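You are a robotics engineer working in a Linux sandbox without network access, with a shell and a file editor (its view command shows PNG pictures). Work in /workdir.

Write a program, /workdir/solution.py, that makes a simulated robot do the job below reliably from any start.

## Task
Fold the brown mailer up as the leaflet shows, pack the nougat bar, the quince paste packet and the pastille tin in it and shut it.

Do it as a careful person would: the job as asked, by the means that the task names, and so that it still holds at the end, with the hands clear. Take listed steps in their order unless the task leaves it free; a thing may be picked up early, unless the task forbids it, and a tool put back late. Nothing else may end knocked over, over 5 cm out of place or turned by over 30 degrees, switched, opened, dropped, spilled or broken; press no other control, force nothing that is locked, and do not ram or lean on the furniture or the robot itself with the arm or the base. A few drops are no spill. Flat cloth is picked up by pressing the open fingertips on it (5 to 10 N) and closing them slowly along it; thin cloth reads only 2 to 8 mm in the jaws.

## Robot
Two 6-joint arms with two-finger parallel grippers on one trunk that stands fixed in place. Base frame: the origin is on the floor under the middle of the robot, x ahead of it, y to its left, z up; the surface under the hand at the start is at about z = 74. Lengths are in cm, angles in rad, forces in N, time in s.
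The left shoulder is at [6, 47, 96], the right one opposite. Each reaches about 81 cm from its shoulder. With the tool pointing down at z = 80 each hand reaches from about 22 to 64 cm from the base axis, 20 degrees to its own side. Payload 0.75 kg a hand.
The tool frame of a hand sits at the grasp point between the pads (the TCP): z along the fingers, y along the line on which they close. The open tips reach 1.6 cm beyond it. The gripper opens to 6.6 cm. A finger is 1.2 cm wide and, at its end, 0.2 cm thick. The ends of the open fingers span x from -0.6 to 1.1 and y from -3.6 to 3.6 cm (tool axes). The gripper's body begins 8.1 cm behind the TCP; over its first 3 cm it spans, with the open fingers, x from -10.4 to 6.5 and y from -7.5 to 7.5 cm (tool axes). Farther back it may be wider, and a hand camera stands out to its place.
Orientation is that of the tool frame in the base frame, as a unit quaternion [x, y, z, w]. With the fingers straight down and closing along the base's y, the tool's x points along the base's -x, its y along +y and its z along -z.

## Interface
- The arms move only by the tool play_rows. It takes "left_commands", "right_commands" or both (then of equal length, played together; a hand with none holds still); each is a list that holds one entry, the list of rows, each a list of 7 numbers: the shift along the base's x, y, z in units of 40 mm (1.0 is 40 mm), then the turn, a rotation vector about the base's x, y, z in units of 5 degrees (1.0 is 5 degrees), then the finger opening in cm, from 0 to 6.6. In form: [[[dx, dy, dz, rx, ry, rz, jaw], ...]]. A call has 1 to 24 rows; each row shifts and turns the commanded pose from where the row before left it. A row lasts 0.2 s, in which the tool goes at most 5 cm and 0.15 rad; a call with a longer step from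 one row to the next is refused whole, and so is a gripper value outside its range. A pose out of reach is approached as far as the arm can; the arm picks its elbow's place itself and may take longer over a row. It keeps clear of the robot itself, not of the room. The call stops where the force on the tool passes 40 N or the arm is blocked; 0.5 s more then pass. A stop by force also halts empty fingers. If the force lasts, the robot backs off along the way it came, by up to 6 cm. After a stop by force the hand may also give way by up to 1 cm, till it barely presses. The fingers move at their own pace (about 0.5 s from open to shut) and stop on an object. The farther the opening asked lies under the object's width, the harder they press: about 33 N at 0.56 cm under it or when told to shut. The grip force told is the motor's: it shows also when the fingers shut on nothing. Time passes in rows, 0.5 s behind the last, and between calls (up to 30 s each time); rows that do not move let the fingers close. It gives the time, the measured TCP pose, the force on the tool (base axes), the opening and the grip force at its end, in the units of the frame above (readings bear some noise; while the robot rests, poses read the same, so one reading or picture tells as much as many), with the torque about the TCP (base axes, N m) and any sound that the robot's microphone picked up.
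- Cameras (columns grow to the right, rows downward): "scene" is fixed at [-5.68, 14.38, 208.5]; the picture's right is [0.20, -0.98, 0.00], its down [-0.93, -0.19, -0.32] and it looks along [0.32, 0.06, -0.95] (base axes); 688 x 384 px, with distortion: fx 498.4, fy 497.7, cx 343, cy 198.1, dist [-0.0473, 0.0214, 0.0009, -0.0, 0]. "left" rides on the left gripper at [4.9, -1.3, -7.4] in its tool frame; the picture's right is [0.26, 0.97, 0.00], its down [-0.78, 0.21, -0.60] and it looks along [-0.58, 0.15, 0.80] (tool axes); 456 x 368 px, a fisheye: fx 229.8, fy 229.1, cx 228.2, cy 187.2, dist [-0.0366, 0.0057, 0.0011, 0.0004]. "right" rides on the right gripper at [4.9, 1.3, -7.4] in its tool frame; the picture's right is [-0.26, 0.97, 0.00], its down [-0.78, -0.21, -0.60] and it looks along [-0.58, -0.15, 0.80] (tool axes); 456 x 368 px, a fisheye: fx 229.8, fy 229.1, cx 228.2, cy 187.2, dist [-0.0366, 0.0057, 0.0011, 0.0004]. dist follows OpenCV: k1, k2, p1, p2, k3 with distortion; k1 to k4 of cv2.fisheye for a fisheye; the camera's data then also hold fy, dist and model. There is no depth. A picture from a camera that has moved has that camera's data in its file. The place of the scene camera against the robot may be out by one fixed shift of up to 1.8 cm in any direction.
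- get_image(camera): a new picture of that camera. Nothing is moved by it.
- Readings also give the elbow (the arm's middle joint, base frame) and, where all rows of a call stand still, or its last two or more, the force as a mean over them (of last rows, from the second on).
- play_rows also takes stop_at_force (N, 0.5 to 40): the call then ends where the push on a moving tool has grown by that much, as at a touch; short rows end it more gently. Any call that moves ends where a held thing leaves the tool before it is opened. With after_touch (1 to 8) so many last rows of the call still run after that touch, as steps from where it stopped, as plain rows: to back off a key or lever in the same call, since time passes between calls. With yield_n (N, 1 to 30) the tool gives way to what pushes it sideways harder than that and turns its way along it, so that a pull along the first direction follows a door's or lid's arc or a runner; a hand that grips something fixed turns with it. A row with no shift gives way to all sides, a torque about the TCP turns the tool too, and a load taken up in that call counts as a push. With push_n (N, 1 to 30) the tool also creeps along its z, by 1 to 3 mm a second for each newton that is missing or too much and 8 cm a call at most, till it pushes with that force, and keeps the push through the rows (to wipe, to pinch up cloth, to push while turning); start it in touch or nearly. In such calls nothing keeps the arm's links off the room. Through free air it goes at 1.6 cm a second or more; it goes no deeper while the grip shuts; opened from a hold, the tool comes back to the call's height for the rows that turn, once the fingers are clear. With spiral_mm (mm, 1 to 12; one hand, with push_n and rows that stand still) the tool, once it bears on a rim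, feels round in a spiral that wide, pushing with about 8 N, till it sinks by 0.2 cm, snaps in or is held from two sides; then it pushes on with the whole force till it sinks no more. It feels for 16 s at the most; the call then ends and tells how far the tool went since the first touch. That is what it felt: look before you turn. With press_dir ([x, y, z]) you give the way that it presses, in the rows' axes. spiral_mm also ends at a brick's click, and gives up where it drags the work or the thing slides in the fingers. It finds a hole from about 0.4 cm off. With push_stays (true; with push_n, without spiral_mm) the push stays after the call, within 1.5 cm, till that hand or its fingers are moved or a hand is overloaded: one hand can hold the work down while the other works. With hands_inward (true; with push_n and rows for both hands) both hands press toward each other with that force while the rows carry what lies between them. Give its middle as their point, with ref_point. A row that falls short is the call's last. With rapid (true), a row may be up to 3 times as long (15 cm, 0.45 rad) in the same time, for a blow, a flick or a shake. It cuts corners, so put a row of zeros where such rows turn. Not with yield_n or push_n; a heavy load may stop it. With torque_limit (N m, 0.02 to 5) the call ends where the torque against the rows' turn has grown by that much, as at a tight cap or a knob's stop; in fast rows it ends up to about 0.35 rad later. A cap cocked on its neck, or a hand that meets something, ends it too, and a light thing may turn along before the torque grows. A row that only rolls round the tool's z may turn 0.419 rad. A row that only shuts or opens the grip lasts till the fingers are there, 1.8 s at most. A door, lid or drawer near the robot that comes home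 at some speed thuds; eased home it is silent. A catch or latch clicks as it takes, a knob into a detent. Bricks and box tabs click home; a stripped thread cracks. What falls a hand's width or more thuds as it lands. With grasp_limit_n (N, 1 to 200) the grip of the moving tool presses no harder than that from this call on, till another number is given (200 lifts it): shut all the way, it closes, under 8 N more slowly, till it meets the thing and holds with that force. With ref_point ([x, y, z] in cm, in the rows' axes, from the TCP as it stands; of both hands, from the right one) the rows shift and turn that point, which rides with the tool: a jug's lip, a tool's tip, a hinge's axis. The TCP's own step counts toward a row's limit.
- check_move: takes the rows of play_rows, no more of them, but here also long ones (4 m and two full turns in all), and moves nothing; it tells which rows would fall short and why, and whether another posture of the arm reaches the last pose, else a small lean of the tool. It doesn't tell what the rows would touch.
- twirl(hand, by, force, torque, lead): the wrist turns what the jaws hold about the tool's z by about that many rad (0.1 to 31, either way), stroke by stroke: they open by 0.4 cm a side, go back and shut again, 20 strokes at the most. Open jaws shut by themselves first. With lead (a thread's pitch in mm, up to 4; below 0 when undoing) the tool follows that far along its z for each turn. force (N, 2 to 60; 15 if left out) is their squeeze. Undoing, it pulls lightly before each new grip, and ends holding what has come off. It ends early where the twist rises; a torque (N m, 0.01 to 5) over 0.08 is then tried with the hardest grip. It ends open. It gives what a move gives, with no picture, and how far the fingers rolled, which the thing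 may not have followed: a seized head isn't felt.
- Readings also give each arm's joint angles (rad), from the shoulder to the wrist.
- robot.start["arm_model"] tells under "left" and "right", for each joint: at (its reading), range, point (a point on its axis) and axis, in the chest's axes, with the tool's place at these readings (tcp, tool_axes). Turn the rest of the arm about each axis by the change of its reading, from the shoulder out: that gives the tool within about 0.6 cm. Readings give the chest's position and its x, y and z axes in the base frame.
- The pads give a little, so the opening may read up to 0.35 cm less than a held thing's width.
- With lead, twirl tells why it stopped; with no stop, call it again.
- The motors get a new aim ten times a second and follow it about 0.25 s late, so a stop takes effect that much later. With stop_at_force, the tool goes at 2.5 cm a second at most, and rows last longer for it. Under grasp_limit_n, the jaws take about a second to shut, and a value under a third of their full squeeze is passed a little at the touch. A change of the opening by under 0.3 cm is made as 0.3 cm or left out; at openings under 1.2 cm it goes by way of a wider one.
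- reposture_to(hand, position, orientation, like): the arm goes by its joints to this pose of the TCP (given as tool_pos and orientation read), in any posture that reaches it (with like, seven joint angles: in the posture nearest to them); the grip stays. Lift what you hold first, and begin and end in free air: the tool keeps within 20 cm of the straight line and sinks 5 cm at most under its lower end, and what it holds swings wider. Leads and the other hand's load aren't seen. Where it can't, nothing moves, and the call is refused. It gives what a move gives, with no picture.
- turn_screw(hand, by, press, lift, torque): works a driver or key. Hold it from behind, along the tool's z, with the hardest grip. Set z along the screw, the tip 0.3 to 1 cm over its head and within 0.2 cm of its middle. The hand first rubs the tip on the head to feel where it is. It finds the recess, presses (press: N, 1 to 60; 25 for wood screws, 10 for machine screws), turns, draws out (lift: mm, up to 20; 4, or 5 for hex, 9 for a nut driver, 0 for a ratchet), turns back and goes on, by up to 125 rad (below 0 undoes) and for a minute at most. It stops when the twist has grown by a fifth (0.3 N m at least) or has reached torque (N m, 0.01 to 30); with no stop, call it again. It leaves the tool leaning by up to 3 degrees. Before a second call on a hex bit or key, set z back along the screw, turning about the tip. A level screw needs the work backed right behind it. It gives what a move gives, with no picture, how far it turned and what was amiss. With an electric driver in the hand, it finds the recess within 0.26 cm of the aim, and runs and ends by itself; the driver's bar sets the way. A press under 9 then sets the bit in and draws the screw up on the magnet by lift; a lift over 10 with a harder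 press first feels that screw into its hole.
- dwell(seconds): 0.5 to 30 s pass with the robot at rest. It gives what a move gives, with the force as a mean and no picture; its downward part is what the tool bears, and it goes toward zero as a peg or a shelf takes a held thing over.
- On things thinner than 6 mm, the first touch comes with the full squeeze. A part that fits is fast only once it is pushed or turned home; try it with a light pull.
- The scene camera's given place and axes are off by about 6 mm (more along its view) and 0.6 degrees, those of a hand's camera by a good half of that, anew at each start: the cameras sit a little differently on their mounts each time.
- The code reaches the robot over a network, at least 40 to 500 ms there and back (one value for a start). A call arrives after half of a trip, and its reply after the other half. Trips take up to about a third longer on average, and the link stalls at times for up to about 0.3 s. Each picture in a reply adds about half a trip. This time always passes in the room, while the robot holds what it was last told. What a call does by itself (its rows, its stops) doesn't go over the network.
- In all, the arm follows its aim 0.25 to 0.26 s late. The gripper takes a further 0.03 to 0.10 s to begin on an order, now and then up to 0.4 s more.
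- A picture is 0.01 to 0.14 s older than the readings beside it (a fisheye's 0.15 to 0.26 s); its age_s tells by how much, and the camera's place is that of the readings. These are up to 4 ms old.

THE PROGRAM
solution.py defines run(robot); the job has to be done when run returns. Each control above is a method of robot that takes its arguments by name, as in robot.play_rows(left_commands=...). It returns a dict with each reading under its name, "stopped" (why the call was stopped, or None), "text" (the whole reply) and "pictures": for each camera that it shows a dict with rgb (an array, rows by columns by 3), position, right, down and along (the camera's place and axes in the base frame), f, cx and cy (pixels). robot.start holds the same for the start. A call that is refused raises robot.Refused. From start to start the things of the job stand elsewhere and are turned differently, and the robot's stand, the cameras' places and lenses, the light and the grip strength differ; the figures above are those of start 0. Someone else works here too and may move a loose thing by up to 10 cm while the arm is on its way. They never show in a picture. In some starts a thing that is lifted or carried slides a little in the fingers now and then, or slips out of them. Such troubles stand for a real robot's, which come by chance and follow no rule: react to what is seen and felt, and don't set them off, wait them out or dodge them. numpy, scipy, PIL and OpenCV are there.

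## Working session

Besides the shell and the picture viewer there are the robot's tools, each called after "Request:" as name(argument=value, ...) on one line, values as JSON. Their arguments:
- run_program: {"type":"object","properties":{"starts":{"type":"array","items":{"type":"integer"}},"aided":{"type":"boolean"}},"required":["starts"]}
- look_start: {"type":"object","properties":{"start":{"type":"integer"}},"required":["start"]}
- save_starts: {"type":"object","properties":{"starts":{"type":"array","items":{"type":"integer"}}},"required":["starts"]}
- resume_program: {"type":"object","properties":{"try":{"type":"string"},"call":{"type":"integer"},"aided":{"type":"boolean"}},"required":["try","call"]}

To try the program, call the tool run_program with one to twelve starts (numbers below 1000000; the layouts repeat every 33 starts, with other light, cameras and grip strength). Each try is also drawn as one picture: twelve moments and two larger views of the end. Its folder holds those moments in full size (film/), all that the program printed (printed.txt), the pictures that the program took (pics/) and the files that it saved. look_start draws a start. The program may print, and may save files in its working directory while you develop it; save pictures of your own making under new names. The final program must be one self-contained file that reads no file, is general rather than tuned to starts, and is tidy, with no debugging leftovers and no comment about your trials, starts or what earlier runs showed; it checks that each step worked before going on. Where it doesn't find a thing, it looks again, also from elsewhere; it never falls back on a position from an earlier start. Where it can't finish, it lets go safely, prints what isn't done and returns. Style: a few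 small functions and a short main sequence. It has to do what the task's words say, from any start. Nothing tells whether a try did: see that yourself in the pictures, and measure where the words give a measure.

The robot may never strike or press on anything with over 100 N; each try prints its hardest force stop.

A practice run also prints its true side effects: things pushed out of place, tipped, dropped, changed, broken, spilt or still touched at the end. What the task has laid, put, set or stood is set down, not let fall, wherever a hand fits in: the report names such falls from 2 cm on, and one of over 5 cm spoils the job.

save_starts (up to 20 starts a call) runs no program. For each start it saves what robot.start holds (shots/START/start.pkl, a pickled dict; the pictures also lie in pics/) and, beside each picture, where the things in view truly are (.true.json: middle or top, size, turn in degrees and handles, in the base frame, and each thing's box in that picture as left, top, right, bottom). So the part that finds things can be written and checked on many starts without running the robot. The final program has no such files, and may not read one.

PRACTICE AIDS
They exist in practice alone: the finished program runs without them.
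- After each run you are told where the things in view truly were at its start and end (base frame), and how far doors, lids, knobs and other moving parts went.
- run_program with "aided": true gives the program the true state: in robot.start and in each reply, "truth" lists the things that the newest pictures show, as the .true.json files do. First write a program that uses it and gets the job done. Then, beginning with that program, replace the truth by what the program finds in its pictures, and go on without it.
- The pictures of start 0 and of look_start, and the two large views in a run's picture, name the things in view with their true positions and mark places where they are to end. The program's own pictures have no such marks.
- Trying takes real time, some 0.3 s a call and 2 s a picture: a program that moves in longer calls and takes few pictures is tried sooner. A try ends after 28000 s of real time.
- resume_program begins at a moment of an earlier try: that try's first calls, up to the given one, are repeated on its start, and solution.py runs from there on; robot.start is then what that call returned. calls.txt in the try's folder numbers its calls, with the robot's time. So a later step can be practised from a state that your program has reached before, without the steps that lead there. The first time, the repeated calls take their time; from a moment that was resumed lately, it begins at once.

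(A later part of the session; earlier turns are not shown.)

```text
crease the right flap: a move was stopped: stopped in row 8 (right hand): the force on the tool passed its limit at 40 N (the readings are from after the stop); the commanded pose is now the measured one
the nougat bar is not in the fingers
the nougat bar is not in the fingers
The mailer is folded, packed and shut.

start 266: the program ran to its end; ended at 904 s after 489 calls; force stops 1, the hardest at 40 N; side effects: none; picture: runs/053_start266/film.png
truly, at the start (base frame, cm): brown mailer middle [30.7, 9.2, 74.1], turned -84.0 degrees; nougat bar middle [34.6, 50.5, 74.8], turned -110.0 degrees; brown mailer inside top [31.1, 9.2, 74.3], turned -84.0 degrees; quince paste packet middle [29.5, -19.5, 74.8], turned 104.0 degrees; pastille tin middle [45.3, 51.6, 74.8], turned 9.0 degrees; brown mailer front wall middle [21.9, 8.3, 74.1], turned to 0.0 degrees (shut 90.0, open 0.0); brown mailer right outer wall middle [31.9, -3.3, 74.1], turned to -0.0 degrees (shut 90.0, open 0.0); brown mailer right front ear middle [23.1, -3.1, 74.1], turned to -0.0 degrees (shut 90.0, open 0.0); brown mailer right wall top middle [32.3, -6.9, 74.1], turned to 0.0 degrees (shut 90.0, open 0.0); brown mailer back wall middle [39.6, 10.1, 74.1], turned to -0.0 degrees (shut 90.0, open 0.0); brown mailer right back ear middle [40.6, -1.4, 74.1], turned to 0.0 degrees (shut 90.0, open 0.0); brown mailer right inner wall middle [32.7, -10.4, 74.1], turned to 0.0 degrees (shut 90.0, open 0.0); brown mailer left front ear middle [20.8, 19.8, 74.1], turned to -0.0 degrees (shut 90.0, open 0.0); brown mailer left outer wall middle [29.4, 21.7, 74.1], turned to -0.0 degrees (shut 90.0, open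 0.0); brown mailer left back ear middle [38.3, 21.5, 74.1], turned to 0.0 degrees (shut 90.0, open 0.0); brown mailer lid middle [48.2, 11.0, 74.1], turned to -0.0 degrees (shut 90.0, open 0.0)
truly, at the end (base frame, cm): brown mailer middle [33.9, -1.2, 74.1], turned -95.0 degrees; brown mailer right wall top middle [33.1, -10.2, 80.6], turned to 93.2 degrees (shut 90.0, open 0.0); brown mailer left wall top middle [34.7, 7.7, 80.6], turned to 93.1 degrees (shut 90.0, open 0.0); brown mailer right outer wall middle [33.0, -10.5, 77.4], turned to 89.6 degrees (shut 90.0, open 0.0); brown mailer right inner wall middle [33.1, -9.8, 77.4], turned to 86.1 degrees (shut 90.0, open 0.0); brown mailer left outer wall middle [34.8, 8.1, 77.4], turned to 89.6 degrees (shut 90.0, open 0.0); brown mailer right lid wing middle [33.3, -8.9, 78.1], turned to 103.2 degrees (shut 90.0, open 0.0); brown mailer left inner wall middle [34.7, 7.4, 77.4], turned to 86.2 degrees (shut 90.0, open 0.0); brown mailer left lid wing middle [34.7, 6.4, 78.1], turned to 103.0 degrees (shut 90.0, open 0.0); brown mailer lid middle [33.9, -1.2, 80.4], turned to 91.2 degrees (shut 90.0, open 0.0); brown mailer front wall middle [28.2, -0.7, 77.4], turned to 89.2 degrees (shut 90.0, open 0.0); brown mailer tuck flap middle [28.5, -0.7, 77.3], turned to 88.4 degrees (shut 90.0, open 0.0); brown mailer back wall middle [39.5, -1.8, 77.4], turned to 91.2 degrees (shut 90.0, open 0.0); leaflet middle [68.2, 43.5, 87.3], turned -90.0 degrees
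truly, parts that move: brown mailer front wall turns from 90 (shut) to 0 (open) degrees: 0 at the start, 0 to 148 on the way, 89.2 at the end; brown mailer right outer wall turns from 90 (shut) to 0 (open) degrees: -0 at the start, -0.1 to 93.2 on the way, 89.6 at the end; brown mailer right front ear turns from 90 (shut) to 0 (open) degrees: -0 at the start, -32 to 172 on the way, 89.5 at the end; brown mailer right wall top turns from 90 (shut) to 0 (open) degrees: 0 at the start, -0.2 to 98.2 on the way, 93.2 at the end; brown mailer back wall turns from 90 (shut) to 0 (open) degrees: -0 at the start, -0 to 137 on the way, 91.2 at the end; brown mailer right back ear turns from 90 (shut) to 0 (open) degrees: 0 at the start, -4.4 to 161.6 on the way, 89.5 at the end; brown mailer right inner wall turns from 90 (shut) to 0 (open) degrees: 0 at the start, 0 to 109 on the way, 86.1 at the end; brown mailer left front ear turns from 90 (shut) to 0 (open) degrees: -0 at the start, -32 to 157.4 on the way, 89.5 at the end
crease the front wall: not far enough
fold the right ears: not far enough
The mailer is folded, packed and shut.

start 268: the program ran to its end; ended at 1192 s after 598 calls; force stops 0; side effects: none; picture: runs/053_start268/film.png
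truly, at the start (base frame, cm): brown mailer middle [31.5, -9.8, 74.1], turned -142.0 degrees; nougat bar middle [50.2, 17.8, 74.8], turned -140.0 degrees; brown mailer inside top [31.7, -10.1, 74.3], turned -142.0 degrees; quince paste packet middle [30.5, -42.0, 74.8], turned -97.0 degrees; pastille tin middle [63.2, 7.7, 74.8], turned -126.0 degrees; brown mailer tuck flap middle [47.4, -30.3, 74.1], turned to -0.0 degrees (shut 90.0, open 0.0); brown mailer lid middle [42.3, -23.7, 74.1], turned to -0.0 degrees (shut 90.0, open 0.0); brown mailer right lid wing middle [33.9, -30.2, 74.1], turned to 0.0 degrees (shut 90.0, open 0.0); brown mailer back wall middle [36.9, -16.8, 74.1], turned to -0.0 degrees (shut 90.0, open 0.0); brown mailer left front ear middle [35.2, 4.2, 74.1], turned to -0.0 degrees (shut 90.0, open 0.0); brown mailer right back ear middle [27.7, -23.7, 74.1], turned to 0.0 degrees (shut 90.0, open 0.0); brown mailer left lid wing middle [50.7, -17.2, 74.1], turned to 0.0 degrees (shut 90.0, open 0.0); brown mailer left outer wall middle [41.4, -2.0, 74.1], turned to -0.0 degrees (shut 90.0, open 0.0); brown mailer left wall top middle [44.3, 0.2, 74.1], turned to 0.0 degrees (shut 90.0, open 0.0); brown mailer front wall middle [26.0, -2.7, 74.1], turned to 0.0 degrees (shut 90.0, open 0.0); brown mailer left inner wall middle [47.0, 2.3, 74.1], turned to 0.0 degrees (shut 90.0, open 0.0)
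truly, at the end (base frame, cm): brown mailer right wall top middle [33.1, -9.8, 80.6], turned to 93.0 degrees (shut 90.0, open 0.0); brown mailer left wall top middle [34.5, 8.2, 80.6], turned to 93.2 degrees (shut 90.0, open 0.0); brown mailer right outer wall middle [33.0, -10.2, 77.4], turned to 89.6 degrees (shut 90.0, open 0.0); brown mailer left outer wall middle [34.5, 8.5, 77.4], turned to 89.6 degrees (shut 90.0, open 0.0); brown mailer right inner wall middle [33.1, -9.4, 77.4], turned to 86.3 degrees (shut 90.0, open 0.0); brown mailer right lid wing middle [33.3, -8.5, 78.1], turned to 103.2 degrees (shut 90.0, open 0.0); brown mailer right front ear middle [29.9, -9.6, 77.3], turned to 89.5 degrees (shut 90.0, open 0.0); brown mailer left inner wall middle [34.4, 7.8, 77.4], turned to 86.2 degrees (shut 90.0, open 0.0); brown mailer left lid wing middle [34.5, 6.8, 78.1], turned to 103.1 degrees (shut 90.0, open 0.0); brown mailer lid middle [33.8, -0.8, 80.4], turned to 91.4 degrees (shut 90.0, open 0.0); brown mailer tuck flap middle [28.4, -0.4, 77.3], turned to 88.2 degrees (shut 90.0, open 0.0); brown mailer front wall middle [28.1, -0.4, 77.4], turned to 89.4 degrees (shut 90.0, open 0.0); brown mailer back wall middle [39.3, -1.3, 77.4], turned to 91.0 degrees (shut 90.0, open 0.0)
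truly, parts that move: brown mailer tuck flap turns from 90 (shut) to 0 (open) degrees: -0 at the start, -0 to 115 on the way, 88.2 at the end; brown mailer lid turns from 90 (shut) to 0 (open) degrees: -0 at the start, -80.2 to 91.5 on the way, 91.4 at the end; brown mailer right lid wing turns from 90 (shut) to 0 (open) degrees: 0 at the start, 0 to 172 on the way, 103.2 at the end; brown mailer back wall turns from 90 (shut) to 0 (open) degrees: -0 at the start, -0 to 135.1 on the way, 91 at the end; brown mailer left front ear turns from 90 (shut) to 0 (open) degrees: -0 at the start, -27.9 to 157.3 on the way, 89.5 at the end; brown mailer right back ear turns from 90 (shut) to 0 (open) degrees: 0 at the start, -1.4 to 172 on the way, 89.5 at the end; brown mailer left lid wing turns from 90 (shut) to 0 (open) degrees: 0 at the start, -3.2 to 172 on the way, 103.1 at the end; brown mailer left outer wall turns from 90 (shut) to 0 (open) degrees: -0 at the start, -0.2 to 90.4 on the way, 89.6 at the end
crease the front wall: not far enough
fold the right ears: not far enough
The mailer is folded, packed and shut.

start 275: the program ran to its end; ended at 1004 s after 503 calls; force stops 0; side effects: none; picture: runs/053_start275/film.png
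truly, at the start (base frame, cm): brown mailer middle [30.4, 11.7, 74.1], turned -84.0 degrees; nougat bar middle [25.1, 45.6, 74.8], turned 41.0 degrees; brown mailer inside top [30.8, 11.7, 74.3], turned -84.0 degrees; quince paste packet middle [42.0, -17.4, 74.8], turned -169.0 degrees; pastille tin middle [41.0, 38.5, 74.8], turned 26.0 degrees; brown mailer right outer wall middle [31.7, -0.9, 74.1], turned to -0.0 degrees (shut 90.0, open 0.0); brown mailer right front ear middle [22.8, -0.6, 74.1], turned to -0.0 degrees (shut 90.0, open 0.0); brown mailer right wall top middle [32.0, -4.4, 74.1], turned to 0.0 degrees (shut 90.0, open 0.0); brown mailer front wall middle [21.6, 10.8, 74.1], turned to 0.0 degrees (shut 90.0, open 0.0); brown mailer right inner wall middle [32.4, -7.9, 74.1], turned to 0.0 degrees (shut 90.0, open 0.0); brown mailer right back ear middle [40.3, 1.1, 74.1], turned to 0.0 degrees (shut 90.0, open 0.0); brown mailer back wall middle [39.3, 12.5, 74.1], turned to -0.0 degrees (shut 90.0, open 0.0); brown mailer left front ear middle [20.6, 22.3, 74.1], turned to -0.0 degrees (shut 90.0, open 0.0); brown mailer right lid wing middle [49.0, 2.8, 74.1], turned to 0.0 degrees (shut 90.0, open 0.0); brown mailer left outer wall middle [29.2, 24.2, 74.1], turned to -0.0 degrees (shut 90.0, open 0.0); brown mailer lid middle [48.0, 13.4, 74.1], turned to -0.0 degrees (shut 90.0, open 0.0)
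truly, at the end (base frame, cm): brown mailer middle [33.2, -1.1, 74.1], turned -93.0 degrees; brown mailer right wall top middle [32.7, -10.1, 80.6], turned to 93.2 degrees (shut 90.0, open 0.0); brown mailer left wall top middle [33.7, 7.9, 80.6], turned to 93.6 degrees (shut 90.0, open 0.0); brown mailer right outer wall middle [32.7, -10.4, 77.4], turned to 89.6 degrees (shut 90.0, open 0.0); brown mailer right inner wall middle [32.7, -9.7, 77.4], turned to 86.1 degrees (shut 90.0, open 0.0); brown mailer left outer wall middle [33.7, 8.3, 77.4], turned to 89.6 degrees (shut 90.0, open 0.0); brown mailer right lid wing middle [32.9, -8.7, 78.1], turned to 103.2 degrees (shut 90.0, open 0.0); brown mailer left inner wall middle [33.7, 7.6, 77.4], turned to 85.7 degrees (shut 90.0, open 0.0); brown mailer left lid wing middle [33.7, 6.6, 78.1], turned to 103.1 degrees (shut 90.0, open 0.0); brown mailer lid middle [33.2, -1.1, 80.4], turned to 91.2 degrees (shut 90.0, open 0.0); brown mailer front wall middle [27.5, -0.7, 77.4], turned to 89.2 degrees (shut 90.0, open 0.0); brown mailer tuck flap middle [27.8, -0.8, 77.3], turned to 88.4 degrees (shut 90.0, open 0.0); brown mailer back wall middle [38.8, -1.4, 77.4], turned to 91.2 degrees (shut 90.0, open 0.0); leaflet middle [67.0, 43.8, 87.3], turned -94.0 degrees
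truly, parts that move: brown mailer right outer wall turns from 90 (shut) to 0 (open) degrees: -0 at the start, -0 to 93.9 on the way, 89.6 at the end; brown mailer right front ear turns from 90 (shut) to 0 (open) degrees: -0 at the start, -39.9 to 171.7 on the way, 89.5 at the end; brown mailer right wall top turns from 90 (shut) to 0 (open) degrees: 0 at the start, -0.4 to 98.1 on the way, 93.2 at the end; brown mailer front wall turns from 90 (shut) to 0 (open) degrees: 0 at the start, 0 to 149.9 on the way, 89.2 at the end; brown mailer right inner wall turns from 90 (shut) to 0 (open) degrees: 0 at the start, 0 to 106.8 on the way, 86.1 at the end; brown mailer right back ear turns from 90 (shut) to 0 (open) degrees: 0 at the start, -5.5 to 163.1 on the way, 89.5 at the end; brown mailer back wall turns from 90 (shut) to 0 (open) degrees: -0 at the start, -0.1 to 137.6 on the way, 91.2 at the end; brown mailer left front ear turns from 90 (shut) to 0 (open) degrees: -0 at the start, -39.9 to 156.4 on the way, 89.5 at the end
the quince paste packet is not in the fingers
the quince paste packet is not in the fingers
crease the front wall: not far enough
The mailer is folded, packed and shut.

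start 280: the program ran to its end; ended at 934 s after 490 calls; force stops 1, the hardest at 40 N; side effects: none; picture: runs/053_start280/film.png
truly, at the start (base frame, cm): brown mailer middle [26.8, 9.8, 74.1], turned -114.0 degrees; nougat bar middle [38.2, 50.1, 74.8], turned -70.0 degrees; brown mailer inside top [27.2, 9.6, 74.3], turned -114.0 degrees; quince paste packet middle [44.3, -15.2, 74.8], turned 159.0 degrees; pastille tin middle [40.8, 35.6, 74.8], turned 130.0 degrees; brown mailer back wall middle [35.0, 6.1, 74.1], turned to -0.0 degrees (shut 90.0, open 0.0); brown mailer right back ear middle [30.1, -4.3, 74.1], turned to 0.0 degrees (shut 90.0, open 0.0); brown mailer right outer wall middle [21.7, -1.7, 74.1], turned to -0.0 degrees (shut 90.0, open 0.0); brown mailer right wall top middle [20.2, -5.0, 74.1], turned to 0.0 degrees (shut 90.0, open 0.0); brown mailer front wall middle [18.7, 13.4, 74.1], turned to 0.0 degrees (shut 90.0, open 0.0); brown mailer lid middle [42.9, 2.6, 74.1], turned to -0.0 degrees (shut 90.0, open 0.0); brown mailer right lid wing middle [38.6, -7.1, 74.1], turned to 0.0 degrees (shut 90.0, open 0.0); brown mailer right front ear middle [14.1, 2.9, 74.1], turned to -0.0 degrees (shut 90.0, open 0.0); brown mailer right inner wall middle [18.8, -8.2, 74.1], turned to 0.0 degrees (shut 90.0, open 0.0); brown mailer left back ear middle [39.5, 16.7, 74.1], turned to 0.0 degrees (shut 90.0, open 0.0); brown mailer left outer wall middle [32.0, 21.3, 74.1], turned to -0.0 degrees (shut 90.0, open 0.0)
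truly, at the end (base frame, cm): brown mailer right wall top middle [33.6, -9.6, 80.6], turned to 93.3 degrees (shut 90.0, open 0.0); brown mailer left wall top middle [34.9, 8.4, 80.6], turned to 93.0 degrees (shut 90.0, open 0.0); brown mailer right outer wall middle [33.6, -9.9, 77.4], turned to 89.6 degrees (shut 90.0, open 0.0); brown mailer left outer wall middle [35.0, 8.8, 77.4], turned to 89.6 degrees (shut 90.0, open 0.0); brown mailer right inner wall middle [33.6, -9.2, 77.4], turned to 86.1 degrees (shut 90.0, open 0.0); brown mailer right lid wing middle [33.8, -8.2, 78.1], turned to 103.2 degrees (shut 90.0, open 0.0); brown mailer left inner wall middle [34.9, 8.0, 77.4], turned to 86.4 degrees (shut 90.0, open 0.0); brown mailer left lid wing middle [34.9, 7.1, 78.1], turned to 103.1 degrees (shut 90.0, open 0.0); brown mailer lid middle [34.3, -0.6, 80.4], turned to 91.2 degrees (shut 90.0, open 0.0); brown mailer front wall middle [28.6, -0.1, 77.4], turned to 89.2 degrees (shut 90.0, open 0.0); brown mailer tuck flap middle [28.9, -0.2, 77.3], turned to 88.4 degrees (shut 90.0, open 0.0); brown mailer back wall middle [39.8, -1.0, 77.4], turned to 91.2 degrees (shut 90.0, open 0.0); leaflet middle [66.5, 44.3, 87.3], turned -91.0 degrees
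truly, parts that move: brown mailer back wall turns from 90 (shut) to 0 (open) degrees: -0 at the start, -0 to 134 on the way, 91.2 at the end; brown mailer right back ear turns from 90 (shut) to 0 (open) degrees: 0 at the start, -0.1 to 164.8 on the way, 89.5 at the end; brown mailer right outer wall turns from 90 (shut) to 0 (open) degrees: -0 at the start, -0 to 93.2 on the way, 89.6 at the end; brown mailer right wall top turns from 90 (shut) to 0 (open) degrees: 0 at the start, -0.3 to 98.2 on the way, 93.3 at the end; brown mailer front wall turns from 90 (shut) to 0 (open) degrees: 0 at the start, 0 to 148.1 on the way, 89.2 at the end; brown mailer lid turns from 90 (shut) to 0 (open) degrees: -0 at the start, -80.4 to 91.3 on the way, 91.2 at the end; brown mailer right lid wing turns from 90 (shut) to 0 (open) degrees: 0 at the start, -4.1 to 172 on the way, 103.2 at the end; brown mailer right front ear turns from 90 (shut) to 0 (open) degrees: -0 at the start, -32.6 to 172 on the way, 89.5 at the end
crease the left flap: not far enough
fold the right ears: not far enough
The mailer is folded, packed and shut.

start 282: the program ran to its end; ended at 1049 s after 510 calls; force stops 1, the hardest at 40 N; side effects: none; picture: runs/053_start282/film.png
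truly, at the start (base frame, cm): brown mailer middle [29.3, 23.0, 74.1], turned -113.0 degrees; nougat bar middle [29.7, 46.0, 74.8], turned -111.0 degrees; brown mailer inside top [29.7, 22.8, 74.3], turned -113.0 degrees; quince paste packet middle [28.3, -17.8, 74.8], turned -105.0 degrees; pastille tin middle [46.3, 54.6, 74.8], turned -117.0 degrees; brown mailer right back ear middle [32.8, 8.9, 74.1], turned to 0.0 degrees (shut 90.0, open 0.0); brown mailer right wall top middle [22.9, 8.1, 74.1], turned to 0.0 degrees (shut 90.0, open 0.0); brown mailer right inner wall middle [21.5, 4.9, 74.1], turned to 0.0 degrees (shut 90.0, open 0.0); brown mailer right outer wall middle [24.3, 11.4, 74.1], turned to -0.0 degrees (shut 90.0, open 0.0); brown mailer right lid wing middle [41.3, 6.2, 74.1], turned to 0.0 degrees (shut 90.0, open 0.0); brown mailer right front ear middle [16.7, 15.9, 74.1], turned to -0.0 degrees (shut 90.0, open 0.0); brown mailer back wall middle [37.5, 19.4, 74.1], turned to -0.0 degrees (shut 90.0, open 0.0); brown mailer lid middle [45.5, 16.0, 74.1], turned to -0.0 degrees (shut 90.0, open 0.0); brown mailer front wall middle [21.2, 26.5, 74.1], turned to 0.0 degrees (shut 90.0, open 0.0); brown mailer tuck flap middle [53.2, 12.7, 74.1], turned to -0.0 degrees (shut 90.0, open 0.0); brown mailer left inner wall middle [37.1, 41.1, 74.1], turned to 0.0 degrees (shut 90.0, open 0.0)
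truly, at the end (base frame, cm): brown mailer right wall top middle [33.3, -9.6, 80.6], turned to 93.4 degrees (shut 90.0, open 0.0); brown mailer left wall top middle [35.5, 8.3, 80.6], turned to 92.9 degrees (shut 90.0, open 0.0); brown mailer right outer wall middle [33.3, -10.0, 77.4], turned to 89.6 degrees (shut 90.0, open 0.0); brown mailer left outer wall middle [35.5, 8.6, 77.4], turned to 89.6 degrees (shut 90.0, open 0.0); brown mailer right inner wall middle [33.4, -9.3, 77.4], turned to 86.0 degrees (shut 90.0, open 0.0); brown mailer right lid wing middle [33.6, -8.3, 78.1], turned to 103.3 degrees (shut 90.0, open 0.0); brown mailer left inner wall middle [35.4, 7.9, 77.4], turned to 86.5 degrees (shut 90.0, open 0.0); brown mailer left lid wing middle [35.4, 6.9, 78.1], turned to 103.1 degrees (shut 90.0, open 0.0); brown mailer lid middle [34.4, -0.7, 80.4], turned to 91.2 degrees (shut 90.0, open 0.0); brown mailer front wall middle [28.7, 0.0, 77.4], turned to 89.2 degrees (shut 90.0, open 0.0); brown mailer tuck flap middle [29.0, 0.0, 77.3], turned to 88.4 degrees (shut 90.0, open 0.0); brown mailer back wall middle [39.9, -1.3, 77.4], turned to 91.2 degrees (shut 90.0, open 0.0); leaflet middle [66.7, 43.9, 87.3], turned -94.0 degrees
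truly, parts that move: brown mailer right back ear turns from 90 (shut) to 0 (open) degrees: 0 at the start, -2.6 to 170.4 on the way, 89.5 at the end; brown mailer right wall top turns from 90 (shut) to 0 (open) degrees: 0 at the start, -0.2 to 97.8 on the way, 93.4 at the end; brown mailer right inner wall turns from 90 (shut) to 0 (open) degrees: 0 at the start, 0 to 108.3 on the way, 86 at the end; brown mailer right outer wall turns from 90 (shut) to 0 (open) degrees: -0 at the start, -0.1 to 92.3 on the way, 89.6 at the end; brown mailer right lid wing turns from 90 (shut) to 0 (open) degrees: 0 at the start, -3.6 to 172 on the way, 103.3 at the end; brown mailer right front ear turns from 90 (shut) to 0 (open) degrees: -0 at the start, -33.9 to 161.5 on the way, 89.5 at the end; brown mailer back wall turns from 90 (shut) to 0 (open) degrees: -0 at the start, -0 to 135.9 on the way, 91.2 at the end; brown mailer lid turns from 90 (shut) to 0 (open) degrees: -0 at the start, -82.9 to 91.3 on the way, 91.2 at the end
crease the front wall: not far enough
fold the right ears: not far enough
The mailer is folded, packed and shut.

start 285: the program ran to its end; ended at 870 s after 481 calls; force stops 0; side effects: none; picture: runs/053_start285/film.png
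truly, at the start (base frame, cm): brown mailer middle [29.7, 8.6, 74.1], turned -73.0 degrees; nougat bar middle [25.4, 48.2, 74.8], turned 92.0 degrees; brown mailer inside top [30.1, 8.7, 74.3], turned -73.0 degrees; quince paste packet middle [50.8, -12.9, 74.8], turned 6.0 degrees; pastille tin middle [43.3, 46.4, 74.8], turned 168.0 degrees; brown mailer front wall middle [21.2, 5.9, 74.1], turned to 0.0 degrees (shut 90.0, open 0.0); brown mailer right outer wall middle [33.5, -3.4, 74.1], turned to -0.0 degrees (shut 90.0, open 0.0); brown mailer right front ear middle [24.8, -5.0, 74.1], turned to -0.0 degrees (shut 90.0, open 0.0); brown mailer back wall middle [38.2, 11.2, 74.1], turned to -0.0 degrees (shut 90.0, open 0.0); brown mailer right wall top middle [34.5, -6.9, 74.1], turned to 0.0 degrees (shut 90.0, open 0.0); brown mailer right back ear middle [41.5, 0.2, 74.1], turned to 0.0 degrees (shut 90.0, open 0.0); brown mailer left front ear middle [17.9, 17.0, 74.1], turned to -0.0 degrees (shut 90.0, open 0.0); brown mailer left outer wall middle [26.0, 20.6, 74.1], turned to -0.0 degrees (shut 90.0, open 0.0); brown mailer right inner wall middle [35.6, -10.2, 74.1], turned to 0.0 degrees (shut 90.0, open 0.0); brown mailer left back ear middle [34.7, 22.2, 74.1], turned to 0.0 degrees (shut 90.0, open 0.0); brown mailer left wall top middle [24.9, 24.0, 74.1], turned to 0.0 degrees (shut 90.0, open 0.0)
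truly, at the end (base frame, cm): brown mailer middle [34.5, -1.7, 74.1], turned -97.0 degrees; brown mailer right wall top middle [33.4, -10.7, 80.6], turned to 93.3 degrees (shut 90.0, open 0.0); brown mailer left wall top middle [35.6, 7.2, 80.6], turned to 93.1 degrees (shut 90.0, open 0.0); brown mailer right outer wall middle [33.3, -11.0, 77.4], turned to 89.6 degrees (shut 90.0, open 0.0); brown mailer left outer wall middle [35.6, 7.6, 77.4], turned to 89.6 degrees (shut 90.0, open 0.0); brown mailer right inner wall middle [33.4, -10.3, 77.4], turned to 86.0 degrees (shut 90.0, open 0.0); brown mailer right lid wing middle [33.6, -9.3, 78.1], turned to 103.3 degrees (shut 90.0, open 0.0); brown mailer left inner wall middle [35.5, 6.9, 77.4], turned to 86.2 degrees (shut 90.0, open 0.0); brown mailer left lid wing middle [35.5, 5.9, 78.1], turned to 103.1 degrees (shut 90.0, open 0.0); brown mailer lid middle [34.5, -1.7, 80.4], turned to 91.2 degrees (shut 90.0, open 0.0); brown mailer front wall middle [28.8, -1.0, 77.4], turned to 89.2 degrees (shut 90.0, open 0.0); brown mailer tuck flap middle [29.1, -1.1, 77.3], turned to 88.4 degrees (shut 90.0, open 0.0); brown mailer back wall middle [40.0, -2.4, 77.4], turned to 91.2 degrees (shut 90.0, open 0.0)
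truly, parts that move: brown mailer front wall turns from 90 (shut) to 0 (open) degrees: 0 at the start, 0 to 146.8 on the way, 89.2 at the end; brown mailer right outer wall turns from 90 (shut) to 0 (open) degrees: -0 at the start, -0 to 94.7 on the way, 89.6 at the end; brown mailer right front ear turns from 90 (shut) to 0 (open) degrees: -0 at the start, -27.9 to 172 on the way, 89.5 at the end; brown mailer back wall turns from 90 (shut) to 0 (open) degrees: -0 at the start, -0 to 136.6 on the way, 91.2 at the end; brown mailer right wall top turns from 90 (shut) to 0 (open) degrees: 0 at the start, -0.1 to 98.1 on the way, 93.3 at the end; brown mailer right back ear turns from 90 (shut) to 0 (open) degrees: 0 at the start, -3.8 to 171.7 on the way, 89.5 at the end; brown mailer left front ear turns from 90 (shut) to 0 (open) degrees: -0 at the start, -27.9 to 154.6 on the way, 89.5 at the end; brown mailer left outer wall turns from 90 (shut) to 0 (open) degrees: -0 at the start, -0 to 90.4 on the way, 89.6 at the end
The mailer is folded, packed and shut.

start 290: the program ran to its end; ended at 929 s after 502 calls; force stops 0; side effects: none; picture: runs/053_start290/film.png
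truly, at the start (base frame, cm): brown mailer middle [35.4, 8.8, 74.1], turned -106.0 degrees; nougat bar middle [24.3, 36.8, 74.8], turned -24.0 degrees; brown mailer inside top [35.8, 8.7, 74.3], turned -106.0 degrees; quince paste packet middle [24.2, -23.4, 74.8], turned -14.0 degrees; pastille tin middle [45.0, 44.9, 74.8], turned -174.0 degrees; brown mailer right outer wall middle [31.8, -3.3, 74.1], turned to -0.0 degrees (shut 90.0, open 0.0); brown mailer right wall top middle [30.8, -6.7, 74.1], turned to 0.0 degrees (shut 90.0, open 0.0); brown mailer right front ear middle [23.7, 0.2, 74.1], turned to -0.0 degrees (shut 90.0, open 0.0); brown mailer right inner wall middle [29.8, -10.1, 74.1], turned to 0.0 degrees (shut 90.0, open 0.0); brown mailer right back ear middle [40.6, -4.7, 74.1], turned to 0.0 degrees (shut 90.0, open 0.0); brown mailer front wall middle [26.9, 11.3, 74.1], turned to 0.0 degrees (shut 90.0, open 0.0); brown mailer left inner wall middle [41.0, 27.7, 74.1], turned to 0.0 degrees (shut 90.0, open 0.0); brown mailer back wall middle [43.9, 6.3, 74.1], turned to -0.0 degrees (shut 90.0, open 0.0); brown mailer left wall top middle [40.0, 24.3, 74.1], turned to 0.0 degrees (shut 90.0, open 0.0); brown mailer right lid wing middle [49.3, -6.4, 74.1], turned to 0.0 degrees (shut 90.0, open 0.0); brown mailer left outer wall middle [38.9, 20.9, 74.1], turned to -0.0 degrees (shut 90.0, open 0.0)
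truly, at the end (base frame, cm): brown mailer middle [35.1, -1.1, 74.1], turned -95.0 degrees; brown mailer right wall top middle [34.3, -10.1, 80.6], turned to 93.1 degrees (shut 90.0, open 0.0); brown mailer left wall top middle [36.0, 7.9, 80.6], turned to 93.5 degrees (shut 90.0, open 0.0); brown mailer right outer wall middle [34.2, -10.4, 77.4], turned to 89.6 degrees (shut 90.0, open 0.0); brown mailer left outer wall middle [36.0, 8.2, 77.4], turned to 89.6 degrees (shut 90.0, open 0.0); brown mailer right inner wall middle [34.3, -9.7, 77.4], turned to 86.3 degrees (shut 90.0, open 0.0); brown mailer right lid wing middle [34.5, -8.7, 78.1], turned to 103.3 degrees (shut 90.0, open 0.0); brown mailer left inner wall middle [36.0, 7.5, 77.4], turned to 85.9 degrees (shut 90.0, open 0.0); brown mailer left lid wing middle [36.0, 6.5, 78.1], turned to 103.1 degrees (shut 90.0, open 0.0); brown mailer lid middle [35.2, -1.1, 80.4], turned to 91.2 degrees (shut 90.0, open 0.0); brown mailer front wall middle [29.5, -0.6, 77.4], turned to 89.2 degrees (shut 90.0, open 0.0); brown mailer tuck flap middle [29.8, -0.6, 77.3], turned to 88.4 degrees (shut 90.0, open 0.0); brown mailer back wall middle [40.7, -1.6, 77.4], turned to 91.2 degrees (shut 90.0, open 0.0); leaflet middle [67.4, 40.9, 87.3], turned -90.0 degrees
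truly, parts that move: brown mailer right outer wall turns from 90 (shut) to 0 (open) degrees: -0 at the start, -0 to 90.9 on the way, 89.6 at the end; brown mailer right wall top turns from 90 (shut) to 0 (open) degrees: 0 at the start, 0 to 98 on the way, 93.1 at the end; brown mailer right front ear turns from 90 (shut) to 0 (open) degrees: -0 at the start, -28.7 to 172 on the way, 89.5 at the end; brown mailer right inner wall turns from 90 (shut) to 0 (open) degrees: 0 at the start, 0 to 110.3 on the way, 86.3 at the end; brown mailer right back ear turns from 90 (shut) to 0 (open) degrees: 0 at the start, -3.5 to 168.3 on the way, 89.5 at the end; brown mailer front wall turns from 90 (shut) to 0 (open) degrees: 0 at the start, 0 to 147.3 on the way, 89.2 at the end; brown mailer left inner wall turns from 90 (shut) to 0 (open) degrees: 0 at the start, 0 to 99.1 on the way, 85.9 at the end; brown mailer back wall turns from 90 (shut) to 0 (open) degrees: -0 at the start, -0 to 136.4 on the way, 91.2 at the end
fold the right ears: not far enough
the nougat bar is not in the fingers
The mailer is folded, packed and shut.

start 294: the program ran to its end; ended at 1070 s after 572 calls; force stops 0; side effects: none; picture: runs/053_start294/film.png
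truly, at the start (base frame, cm): brown mailer middle [31.2, -11.0, 74.1], turned -159.0 degrees; nougat bar middle [62.9, 7.6, 74.8], turned 20.0 degrees; brown mailer inside top [31.3, -11.3, 74.3], turned -159.0 degrees; quince paste packet middle [24.8, -42.6, 74.8], turned -121.0 degrees; pastille tin middle [58.4, -13.0, 74.8], turned 37.0 degrees; brown mailer tuck flap middle [40.4, -35.3, 74.1], turned to -0.0 degrees (shut 90.0, open 0.0); brown mailer left front ear middle [38.8, 1.3, 74.1], turned to -0.0 degrees (shut 90.0, open 0.0); brown mailer front wall middle [28.0, -2.7, 74.1], turned to 0.0 degrees (shut 90.0, open 0.0); brown mailer left outer wall middle [42.9, -6.5, 74.1], turned to -0.0 degrees (shut 90.0, open 0.0); brown mailer lid middle [37.4, -27.5, 74.1], turned to -0.0 degrees (shut 90.0, open 0.0); brown mailer left wall top middle [46.3, -5.2, 74.1], turned to 0.0 degrees (shut 90.0, open 0.0); brown mailer right lid wing middle [27.5, -31.2, 74.1], turned to 0.0 degrees (shut 90.0, open 0.0); brown mailer left inner wall middle [49.6, -4.0, 74.1], turned to 0.0 degrees (shut 90.0, open 0.0); brown mailer left lid wing middle [47.4, -23.7, 74.1], turned to 0.0 degrees (shut 90.0, open 0.0); brown mailer left back ear middle [45.0, -15.1, 74.1], turned to 0.0 degrees (shut 90.0, open 0.0); brown mailer right front ear middle [17.3, -6.8, 74.1], turned to -0.0 degrees (shut 90.0, open 0.0)
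truly, at the end (base frame, cm): brown mailer right wall top middle [33.2, -10.4, 80.6], turned to 93.1 degrees (shut 90.0, open 0.0); brown mailer left wall top middle [33.9, 7.6, 80.6], turned to 93.2 degrees (shut 90.0, open 0.0); brown mailer right outer wall middle [33.2, -10.7, 77.4], turned to 89.6 degrees (shut 90.0, open 0.0); brown mailer left outer wall middle [33.9, 8.0, 77.4], turned to 89.6 degrees (shut 90.0, open 0.0); brown mailer right inner wall middle [33.2, -10.0, 77.4], turned to 86.3 degrees (shut 90.0, open 0.0); brown mailer right lid wing middle [33.4, -9.0, 78.1], turned to 103.3 degrees (shut 90.0, open 0.0); brown mailer left inner wall middle [33.9, 7.3, 77.4], turned to 86.2 degrees (shut 90.0, open 0.0); brown mailer left lid wing middle [34.0, 6.3, 78.1], turned to 103.1 degrees (shut 90.0, open 0.0); brown mailer lid middle [33.6, -1.4, 80.4], turned to 91.2 degrees (shut 90.0, open 0.0); brown mailer tuck flap middle [28.2, -1.1, 77.3], turned to 88.4 degrees (shut 90.0, open 0.0); brown mailer front wall middle [27.9, -1.1, 77.4], turned to 89.2 degrees (shut 90.0, open 0.0); brown mailer back wall middle [39.1, -1.6, 77.4], turned to 91.2 degrees (shut 90.0, open 0.0)
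truly, parts that move: brown mailer tuck flap turns from 90 (shut) to 0 (open) degrees: -0 at the start, -0 to 115 on the way, 88.4 at the end; brown mailer left front ear turns from 90 (shut) to 0 (open) degrees: -0 at the start, -43.2 to 157.5 on the way, 89.5 at the end; brown mailer front wall turns from 90 (shut) to 0 (open) degrees: 0 at the start, 0 to 150.7 on the way, 89.2 at the end; brown mailer left outer wall turns from 90 (shut) to 0 (open) degrees: -0 at the start, -0.1 to 90.4 on the way, 89.6 at the end; brown mailer lid turns from 90 (shut) to 0 (open) degrees: -0 at the start, -81.1 to 91.3 on the way, 91.2 at the end; brown mailer left wall top turns from 90 (shut) to 0 (open) degrees: 0 at the start, 0 to 98.1 on the way, 93.2 at the end; brown mailer right lid wing turns from 90 (shut) to 0 (open) degrees: 0 at the start, 0 to 172 on the way, 103.3 at the end; brown mailer left inner wall turns from 90 (shut) to 0 (open) degrees: 0 at the start, 0 to 100.3 on the way, 86.2 at the end
the pastille tin is not in the fingers
the nougat bar is not in the fingers
the pastille tin is not in the fingers
The mailer is folded, packed and shut.

start 296: the program ran to its end; ended at 993 s after 475 calls; force stops 4, the hardest at 54 N; side effects: pastille tin was let fall 3 cm into its place; picture: runs/053_start296/film.png
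truly, at the start (base frame, cm): brown mailer middle [30.3, 16.0, 74.1], turned -88.0 degrees; nougat bar middle [40.1, 52.9, 74.8], turned 121.0 degrees; brown mailer inside top [30.7, 16.0, 74.3], turned -88.0 degrees; quince paste packet middle [39.1, -16.5, 74.8], turned -90.0 degrees; pastille tin middle [45.9, 36.6, 74.8], turned 72.0 degrees; brown mailer right outer wall middle [30.7, 3.4, 74.1], turned to -0.0 degrees (shut 90.0, open 0.0); brown mailer right wall top middle [30.8, -0.2, 74.1], turned to 0.0 degrees (shut 90.0, open 0.0); brown mailer right front ear middle [21.9, 4.3, 74.1], turned to -0.0 degrees (shut 90.0, open 0.0); brown mailer right inner wall middle [30.9, -3.7, 74.1], turned to 0.0 degrees (shut 90.0, open 0.0); brown mailer right back ear middle [39.4, 4.8, 74.1], turned to 0.0 degrees (shut 90.0, open 0.0); brown mailer front wall middle [21.5, 15.8, 74.1], turned to 0.0 degrees (shut 90.0, open 0.0); brown mailer back wall middle [39.2, 16.3, 74.1], turned to -0.0 degrees (shut 90.0, open 0.0); brown mailer right lid wing middle [48.3, 6.0, 74.1], turned to 0.0 degrees (shut 90.0, open 0.0); brown mailer lid middle [48.0, 16.6, 74.1], turned to -0.0 degrees (shut 90.0, open 0.0); brown mailer left front ear middle [21.2, 27.3, 74.1], turned to -0.0 degrees (shut 90.0, open 0.0); brown mailer left outer wall middle [29.9, 28.6, 74.1], turned to -0.0 degrees (shut 90.0, open 0.0)
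truly, at the end (base frame, cm): brown mailer middle [27.1, -15.4, 79.8], turned -75.0 degrees; nougat bar middle [33.0, 8.4, 74.8], turned -107.0 degrees; quince paste packet middle [37.4, -19.3, 75.7], turned -54.0 degrees; pastille tin middle [26.1, -0.1, 74.8], turned -74.0 degrees; brown mailer right front ear middle [32.1, -23.4, 83.1], turned to 89.5 degrees (shut 90.0, open 0.0); brown mailer right outer wall middle [32.7, -23.6, 80.1], turned to 89.6 degrees (shut 90.0, open 0.0); brown mailer right inner wall middle [32.5, -22.9, 80.1], turned to 86.5 degrees (shut 90.0, open 0.0); brown mailer front wall middle [29.7, -14.8, 85.7], turned to 90.7 degrees (shut 90.0, open 0.0); brown mailer right lid wing middle [41.9, -22.5, 74.5], turned to 0.6 degrees (shut 90.0, open 0.0); brown mailer left wall top middle [31.0, -5.1, 80.4], turned to 92.4 degrees (shut 90.0, open 0.0); brown mailer left outer wall middle [27.9, -5.6, 80.1], turned to 89.6 degrees (shut 90.0, open 0.0); brown mailer back wall middle [30.8, -14.5, 74.5], turned to 90.3 degrees (shut 90.0, open 0.0); brown mailer left lid wing middle [36.5, -2.0, 74.5], turned to 0.5 degrees (shut 90.0, open 0.0); brown mailer lid middle [39.2, -12.2, 74.5], turned to -9.3 degrees (shut 90.0, open 0.0); brown mailer tuck flap middle [47.3, -10.1, 74.2], turned to 2.8 degrees (shut 90.0, open 0.0)
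truly, parts that move: brown mailer right outer wall turns from 90 (shut) to 0 (open) degrees: -0 at the start, -0 to 91.9 on the way, 89.6 at the end; brown mailer right wall top turns from 90 (shut) to 0 (open) degrees: 0 at the start, -0.1 to 97.9 on the way, 92.9 at the end; brown mailer right front ear turns from 90 (shut) to 0 (open) degrees: -0 at the start, -47 to 170.5 on the way, 89.5 at the end; brown mailer right inner wall turns from 90 (shut) to 0 (open) degrees: 0 at the start, 0 to 100.2 on the way, 86.5 at the end; brown mailer right back ear turns from 90 (shut) to 0 (open) degrees: 0 at the start, -5 to 171.7 on the way, 89.5 at the end; brown mailer front wall turns from 90 (shut) to 0 (open) degrees: 0 at the start, 0 to 151.7 on the way, 90.7 at the end; brown mailer back wall turns from 90 (shut) to 0 (open) degrees: -0 at the start, -0.1 to 137.3 on the way, 90.3 at the end; brown mailer right lid wing turns from 90 (shut) to 0 (open) degrees: 0 at the start, -0.3 to 42.1 on the way, 0.6 at the end
the quince paste packet is not in the fingers
fold the flaps of the lid: a move was stopped: stopped in row 10 (right hand): the force on the tool passed its limit at 45 N (the readings are from after the stop); the commanded pose is now the measured one
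fold the flaps of the lid: a move was stopped: stopped in row 10 (right hand): the force on the tool passed its limit at 53 N (the readings are from after the stop); the commanded pose is now the measured one
fold the flaps of the lid: a move was stopped: stopped in row 12 (right hand): the force on the tool passed its limit at 48 N (the readings are from after the stop); the commanded pose is now the measured one
could not fold the flaps of the lid. Not done: the flaps of the lid, shutting the lid.
```

```bash
cd /workdir; ls runs/053_start296/film; ls runs/053_start296/pics | grep png | tail -62 | tr '\n' ' '; echo; tail -125 runs/053_start296/calls.txt | awk '{printf "%s:%s%s ",$1,$2,substr($4,1,1)}'
```

```text
00_0s.png
01_72s.png
02_159s.png
03_312s.png
04_441s.png
05_548s.png
06_713s.png
07_770s.png
08_788s.png
09_885s.png
10_953s.png
11_993s.png
310_right.png 315_scene.png 316_left.png 325_scene.png 326_left.png 335_scene.png 336_left.png 373_scene.png 374_left.png 382_scene.png 383_left.png 384_right.png 385_scene.png 386_left.png 387_right.png 388_scene.png 389_left.png 390_right.png 394_left.png 405_scene.png 406_left.png 407_right.png 410_scene.png 411_left.png 412_right.png 413_scene.png 414_left.png 415_right.png 417_scene.png 418_left.png 419_right.png 424_right.png 433_scene.png 434_left.png 435_right.png 440_right.png 444_right.png 455_scene.png 456_left.png 457_right.png 460_scene.png 461_left.png 462_right.png 463_scene.png 464_left.png 465_right.png 470_left.png 480_scene.png 481_left.png 482_right.png 485_scene.png 486_left.png 487_right.png 493_scene.png 494_left.png 495_right.png 501_scene.png 502_left.png 503_right.png 509_scene.png 510_left.png 511_right.png 
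351:729.3g 352:729.8g 353:730.4g 354:731.3g 355:731.9g 356:732.6g 357:738.6p 358:740.9p 359:745.6p 360:746.0g 361:750.6p 362:754.4p 363:756.3p 364:762.0p 365:763.8p 366:766.7p 367:769.0p 368:770.5p 369:772.1p 370:772.5g 371:773.0g 372:773.6g 373:779.6p 374:782.5p 375:782.8g 376:783.3g 377:783.8g 378:784.6g 379:785.2g 380:785.8g 381:788.1p 382:788.5g 383:789.0g 384:789.6g 385:795.6p 386:797.9p 387:803.6p 388:806.4p 389:806.8g 390:811.3p 391:817.9p 392:820.0p 393:825.6p 394:831.1p 395:832.4p 396:833.6p 397:834.0g 398:834.6g 399:835.2g 400:836.7p 401:842.4p 402:848.2p 403:849.5p 404:849.8g 405:851.5p 406:852.8p 407:854.5p 408:854.8g 409:859.6p 410:862.9p 411:864.8p 412:870.5p 413:876.1p 414:879.0p 415:881.3p 416:882.8p 417:884.9p 418:885.2g 419:885.9g 420:886.6g 421:892.8p 422:895.6p 423:896.0g 424:896.6g 425:897.1g 426:898.3g 427:898.9g 428:899.6g 429:905.6p 430:907.3p 431:913.0p 432:914.4p 433:914.8g 434:919.4p 435:922.7p 436:924.5p 437:930.2p 438:934.9p 439:937.8p 440:939.9p 441:941.1p 442:943.0p 443:943.4g 444:944.0g 445:944.6g 446:950.6p 447:952.7p 448:953.1g 449:953.6g 450:954.1g 451:957.8p 452:958.8p 453:960.3p 454:962.0p 455:964.5p 456:964.9g 457:965.4g 458:966.0g 459:969.9p 460:971.0p 461:972.4p 462:974.0p 463:976.7p 464:977.0g 465:977.5g 466:978.1g 467:982.3p 468:983.4p 469:984.9p 470:986.5p 471:989.6p 472:989.9g 473:990.5g 474:991.0g 475:993.3p 
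```

View /workdir/runs/053_start296/film.png

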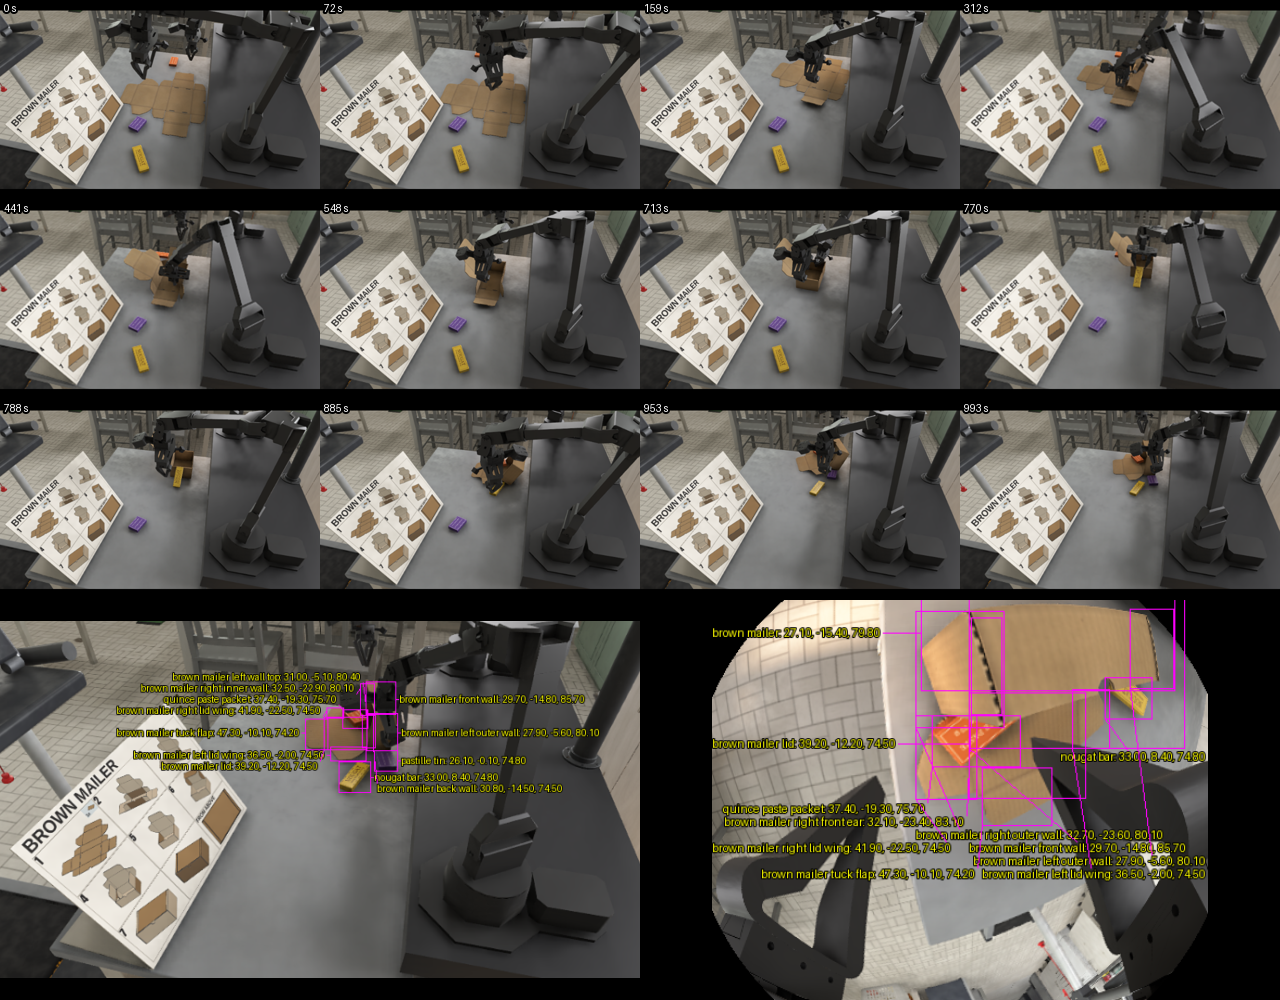

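```bash
cd /workdir; ls; diff solution.py old/c20b/solution.py && echo same; wc -l solution.py; ls runs | tail -30
```

```text
__pycache__
build.py
cam.py
chk.py
chk_a.png
chk_b.png
chk_c.png
comp.py
dev.py
es.py
ev.py
exp.py
exp2.py
exp_.py
exp_main.py
fake.py
fin.py
fing.py
fing2.py
fing3.py
fitfric.py
fitk.py
hands.py
jt.py
kin.py
l.sh
lg.sh
lib0.py
lk.py
loc.py
log.txt
look1.py
mk.py
mkx.py
mont.py
motion.py
old
parts
pics
pnp.py
prim.py
re263.py
rp.py
rq.py
runs
shots
sim.py
solution.py
st263.txt
start0
steps.py
sv.py
tmp
top.py
tr.py
vision.py
vt.py
vt2.py
x263.py
same
1471 solution.py
046_start225
046_start226
047_start231
047_start233
047_start238
047_start240
047_start242
047_start247
047_start252
047_start256
047_start260
047_start261
047_start262
047_start263
049_start263
050_start263
051_start263
052_start263
053_start263
053_start264
053_start265
053_start266
053_start268
053_start275
053_start280
053_start282
053_start285
053_start290
053_start294
053_start296
```

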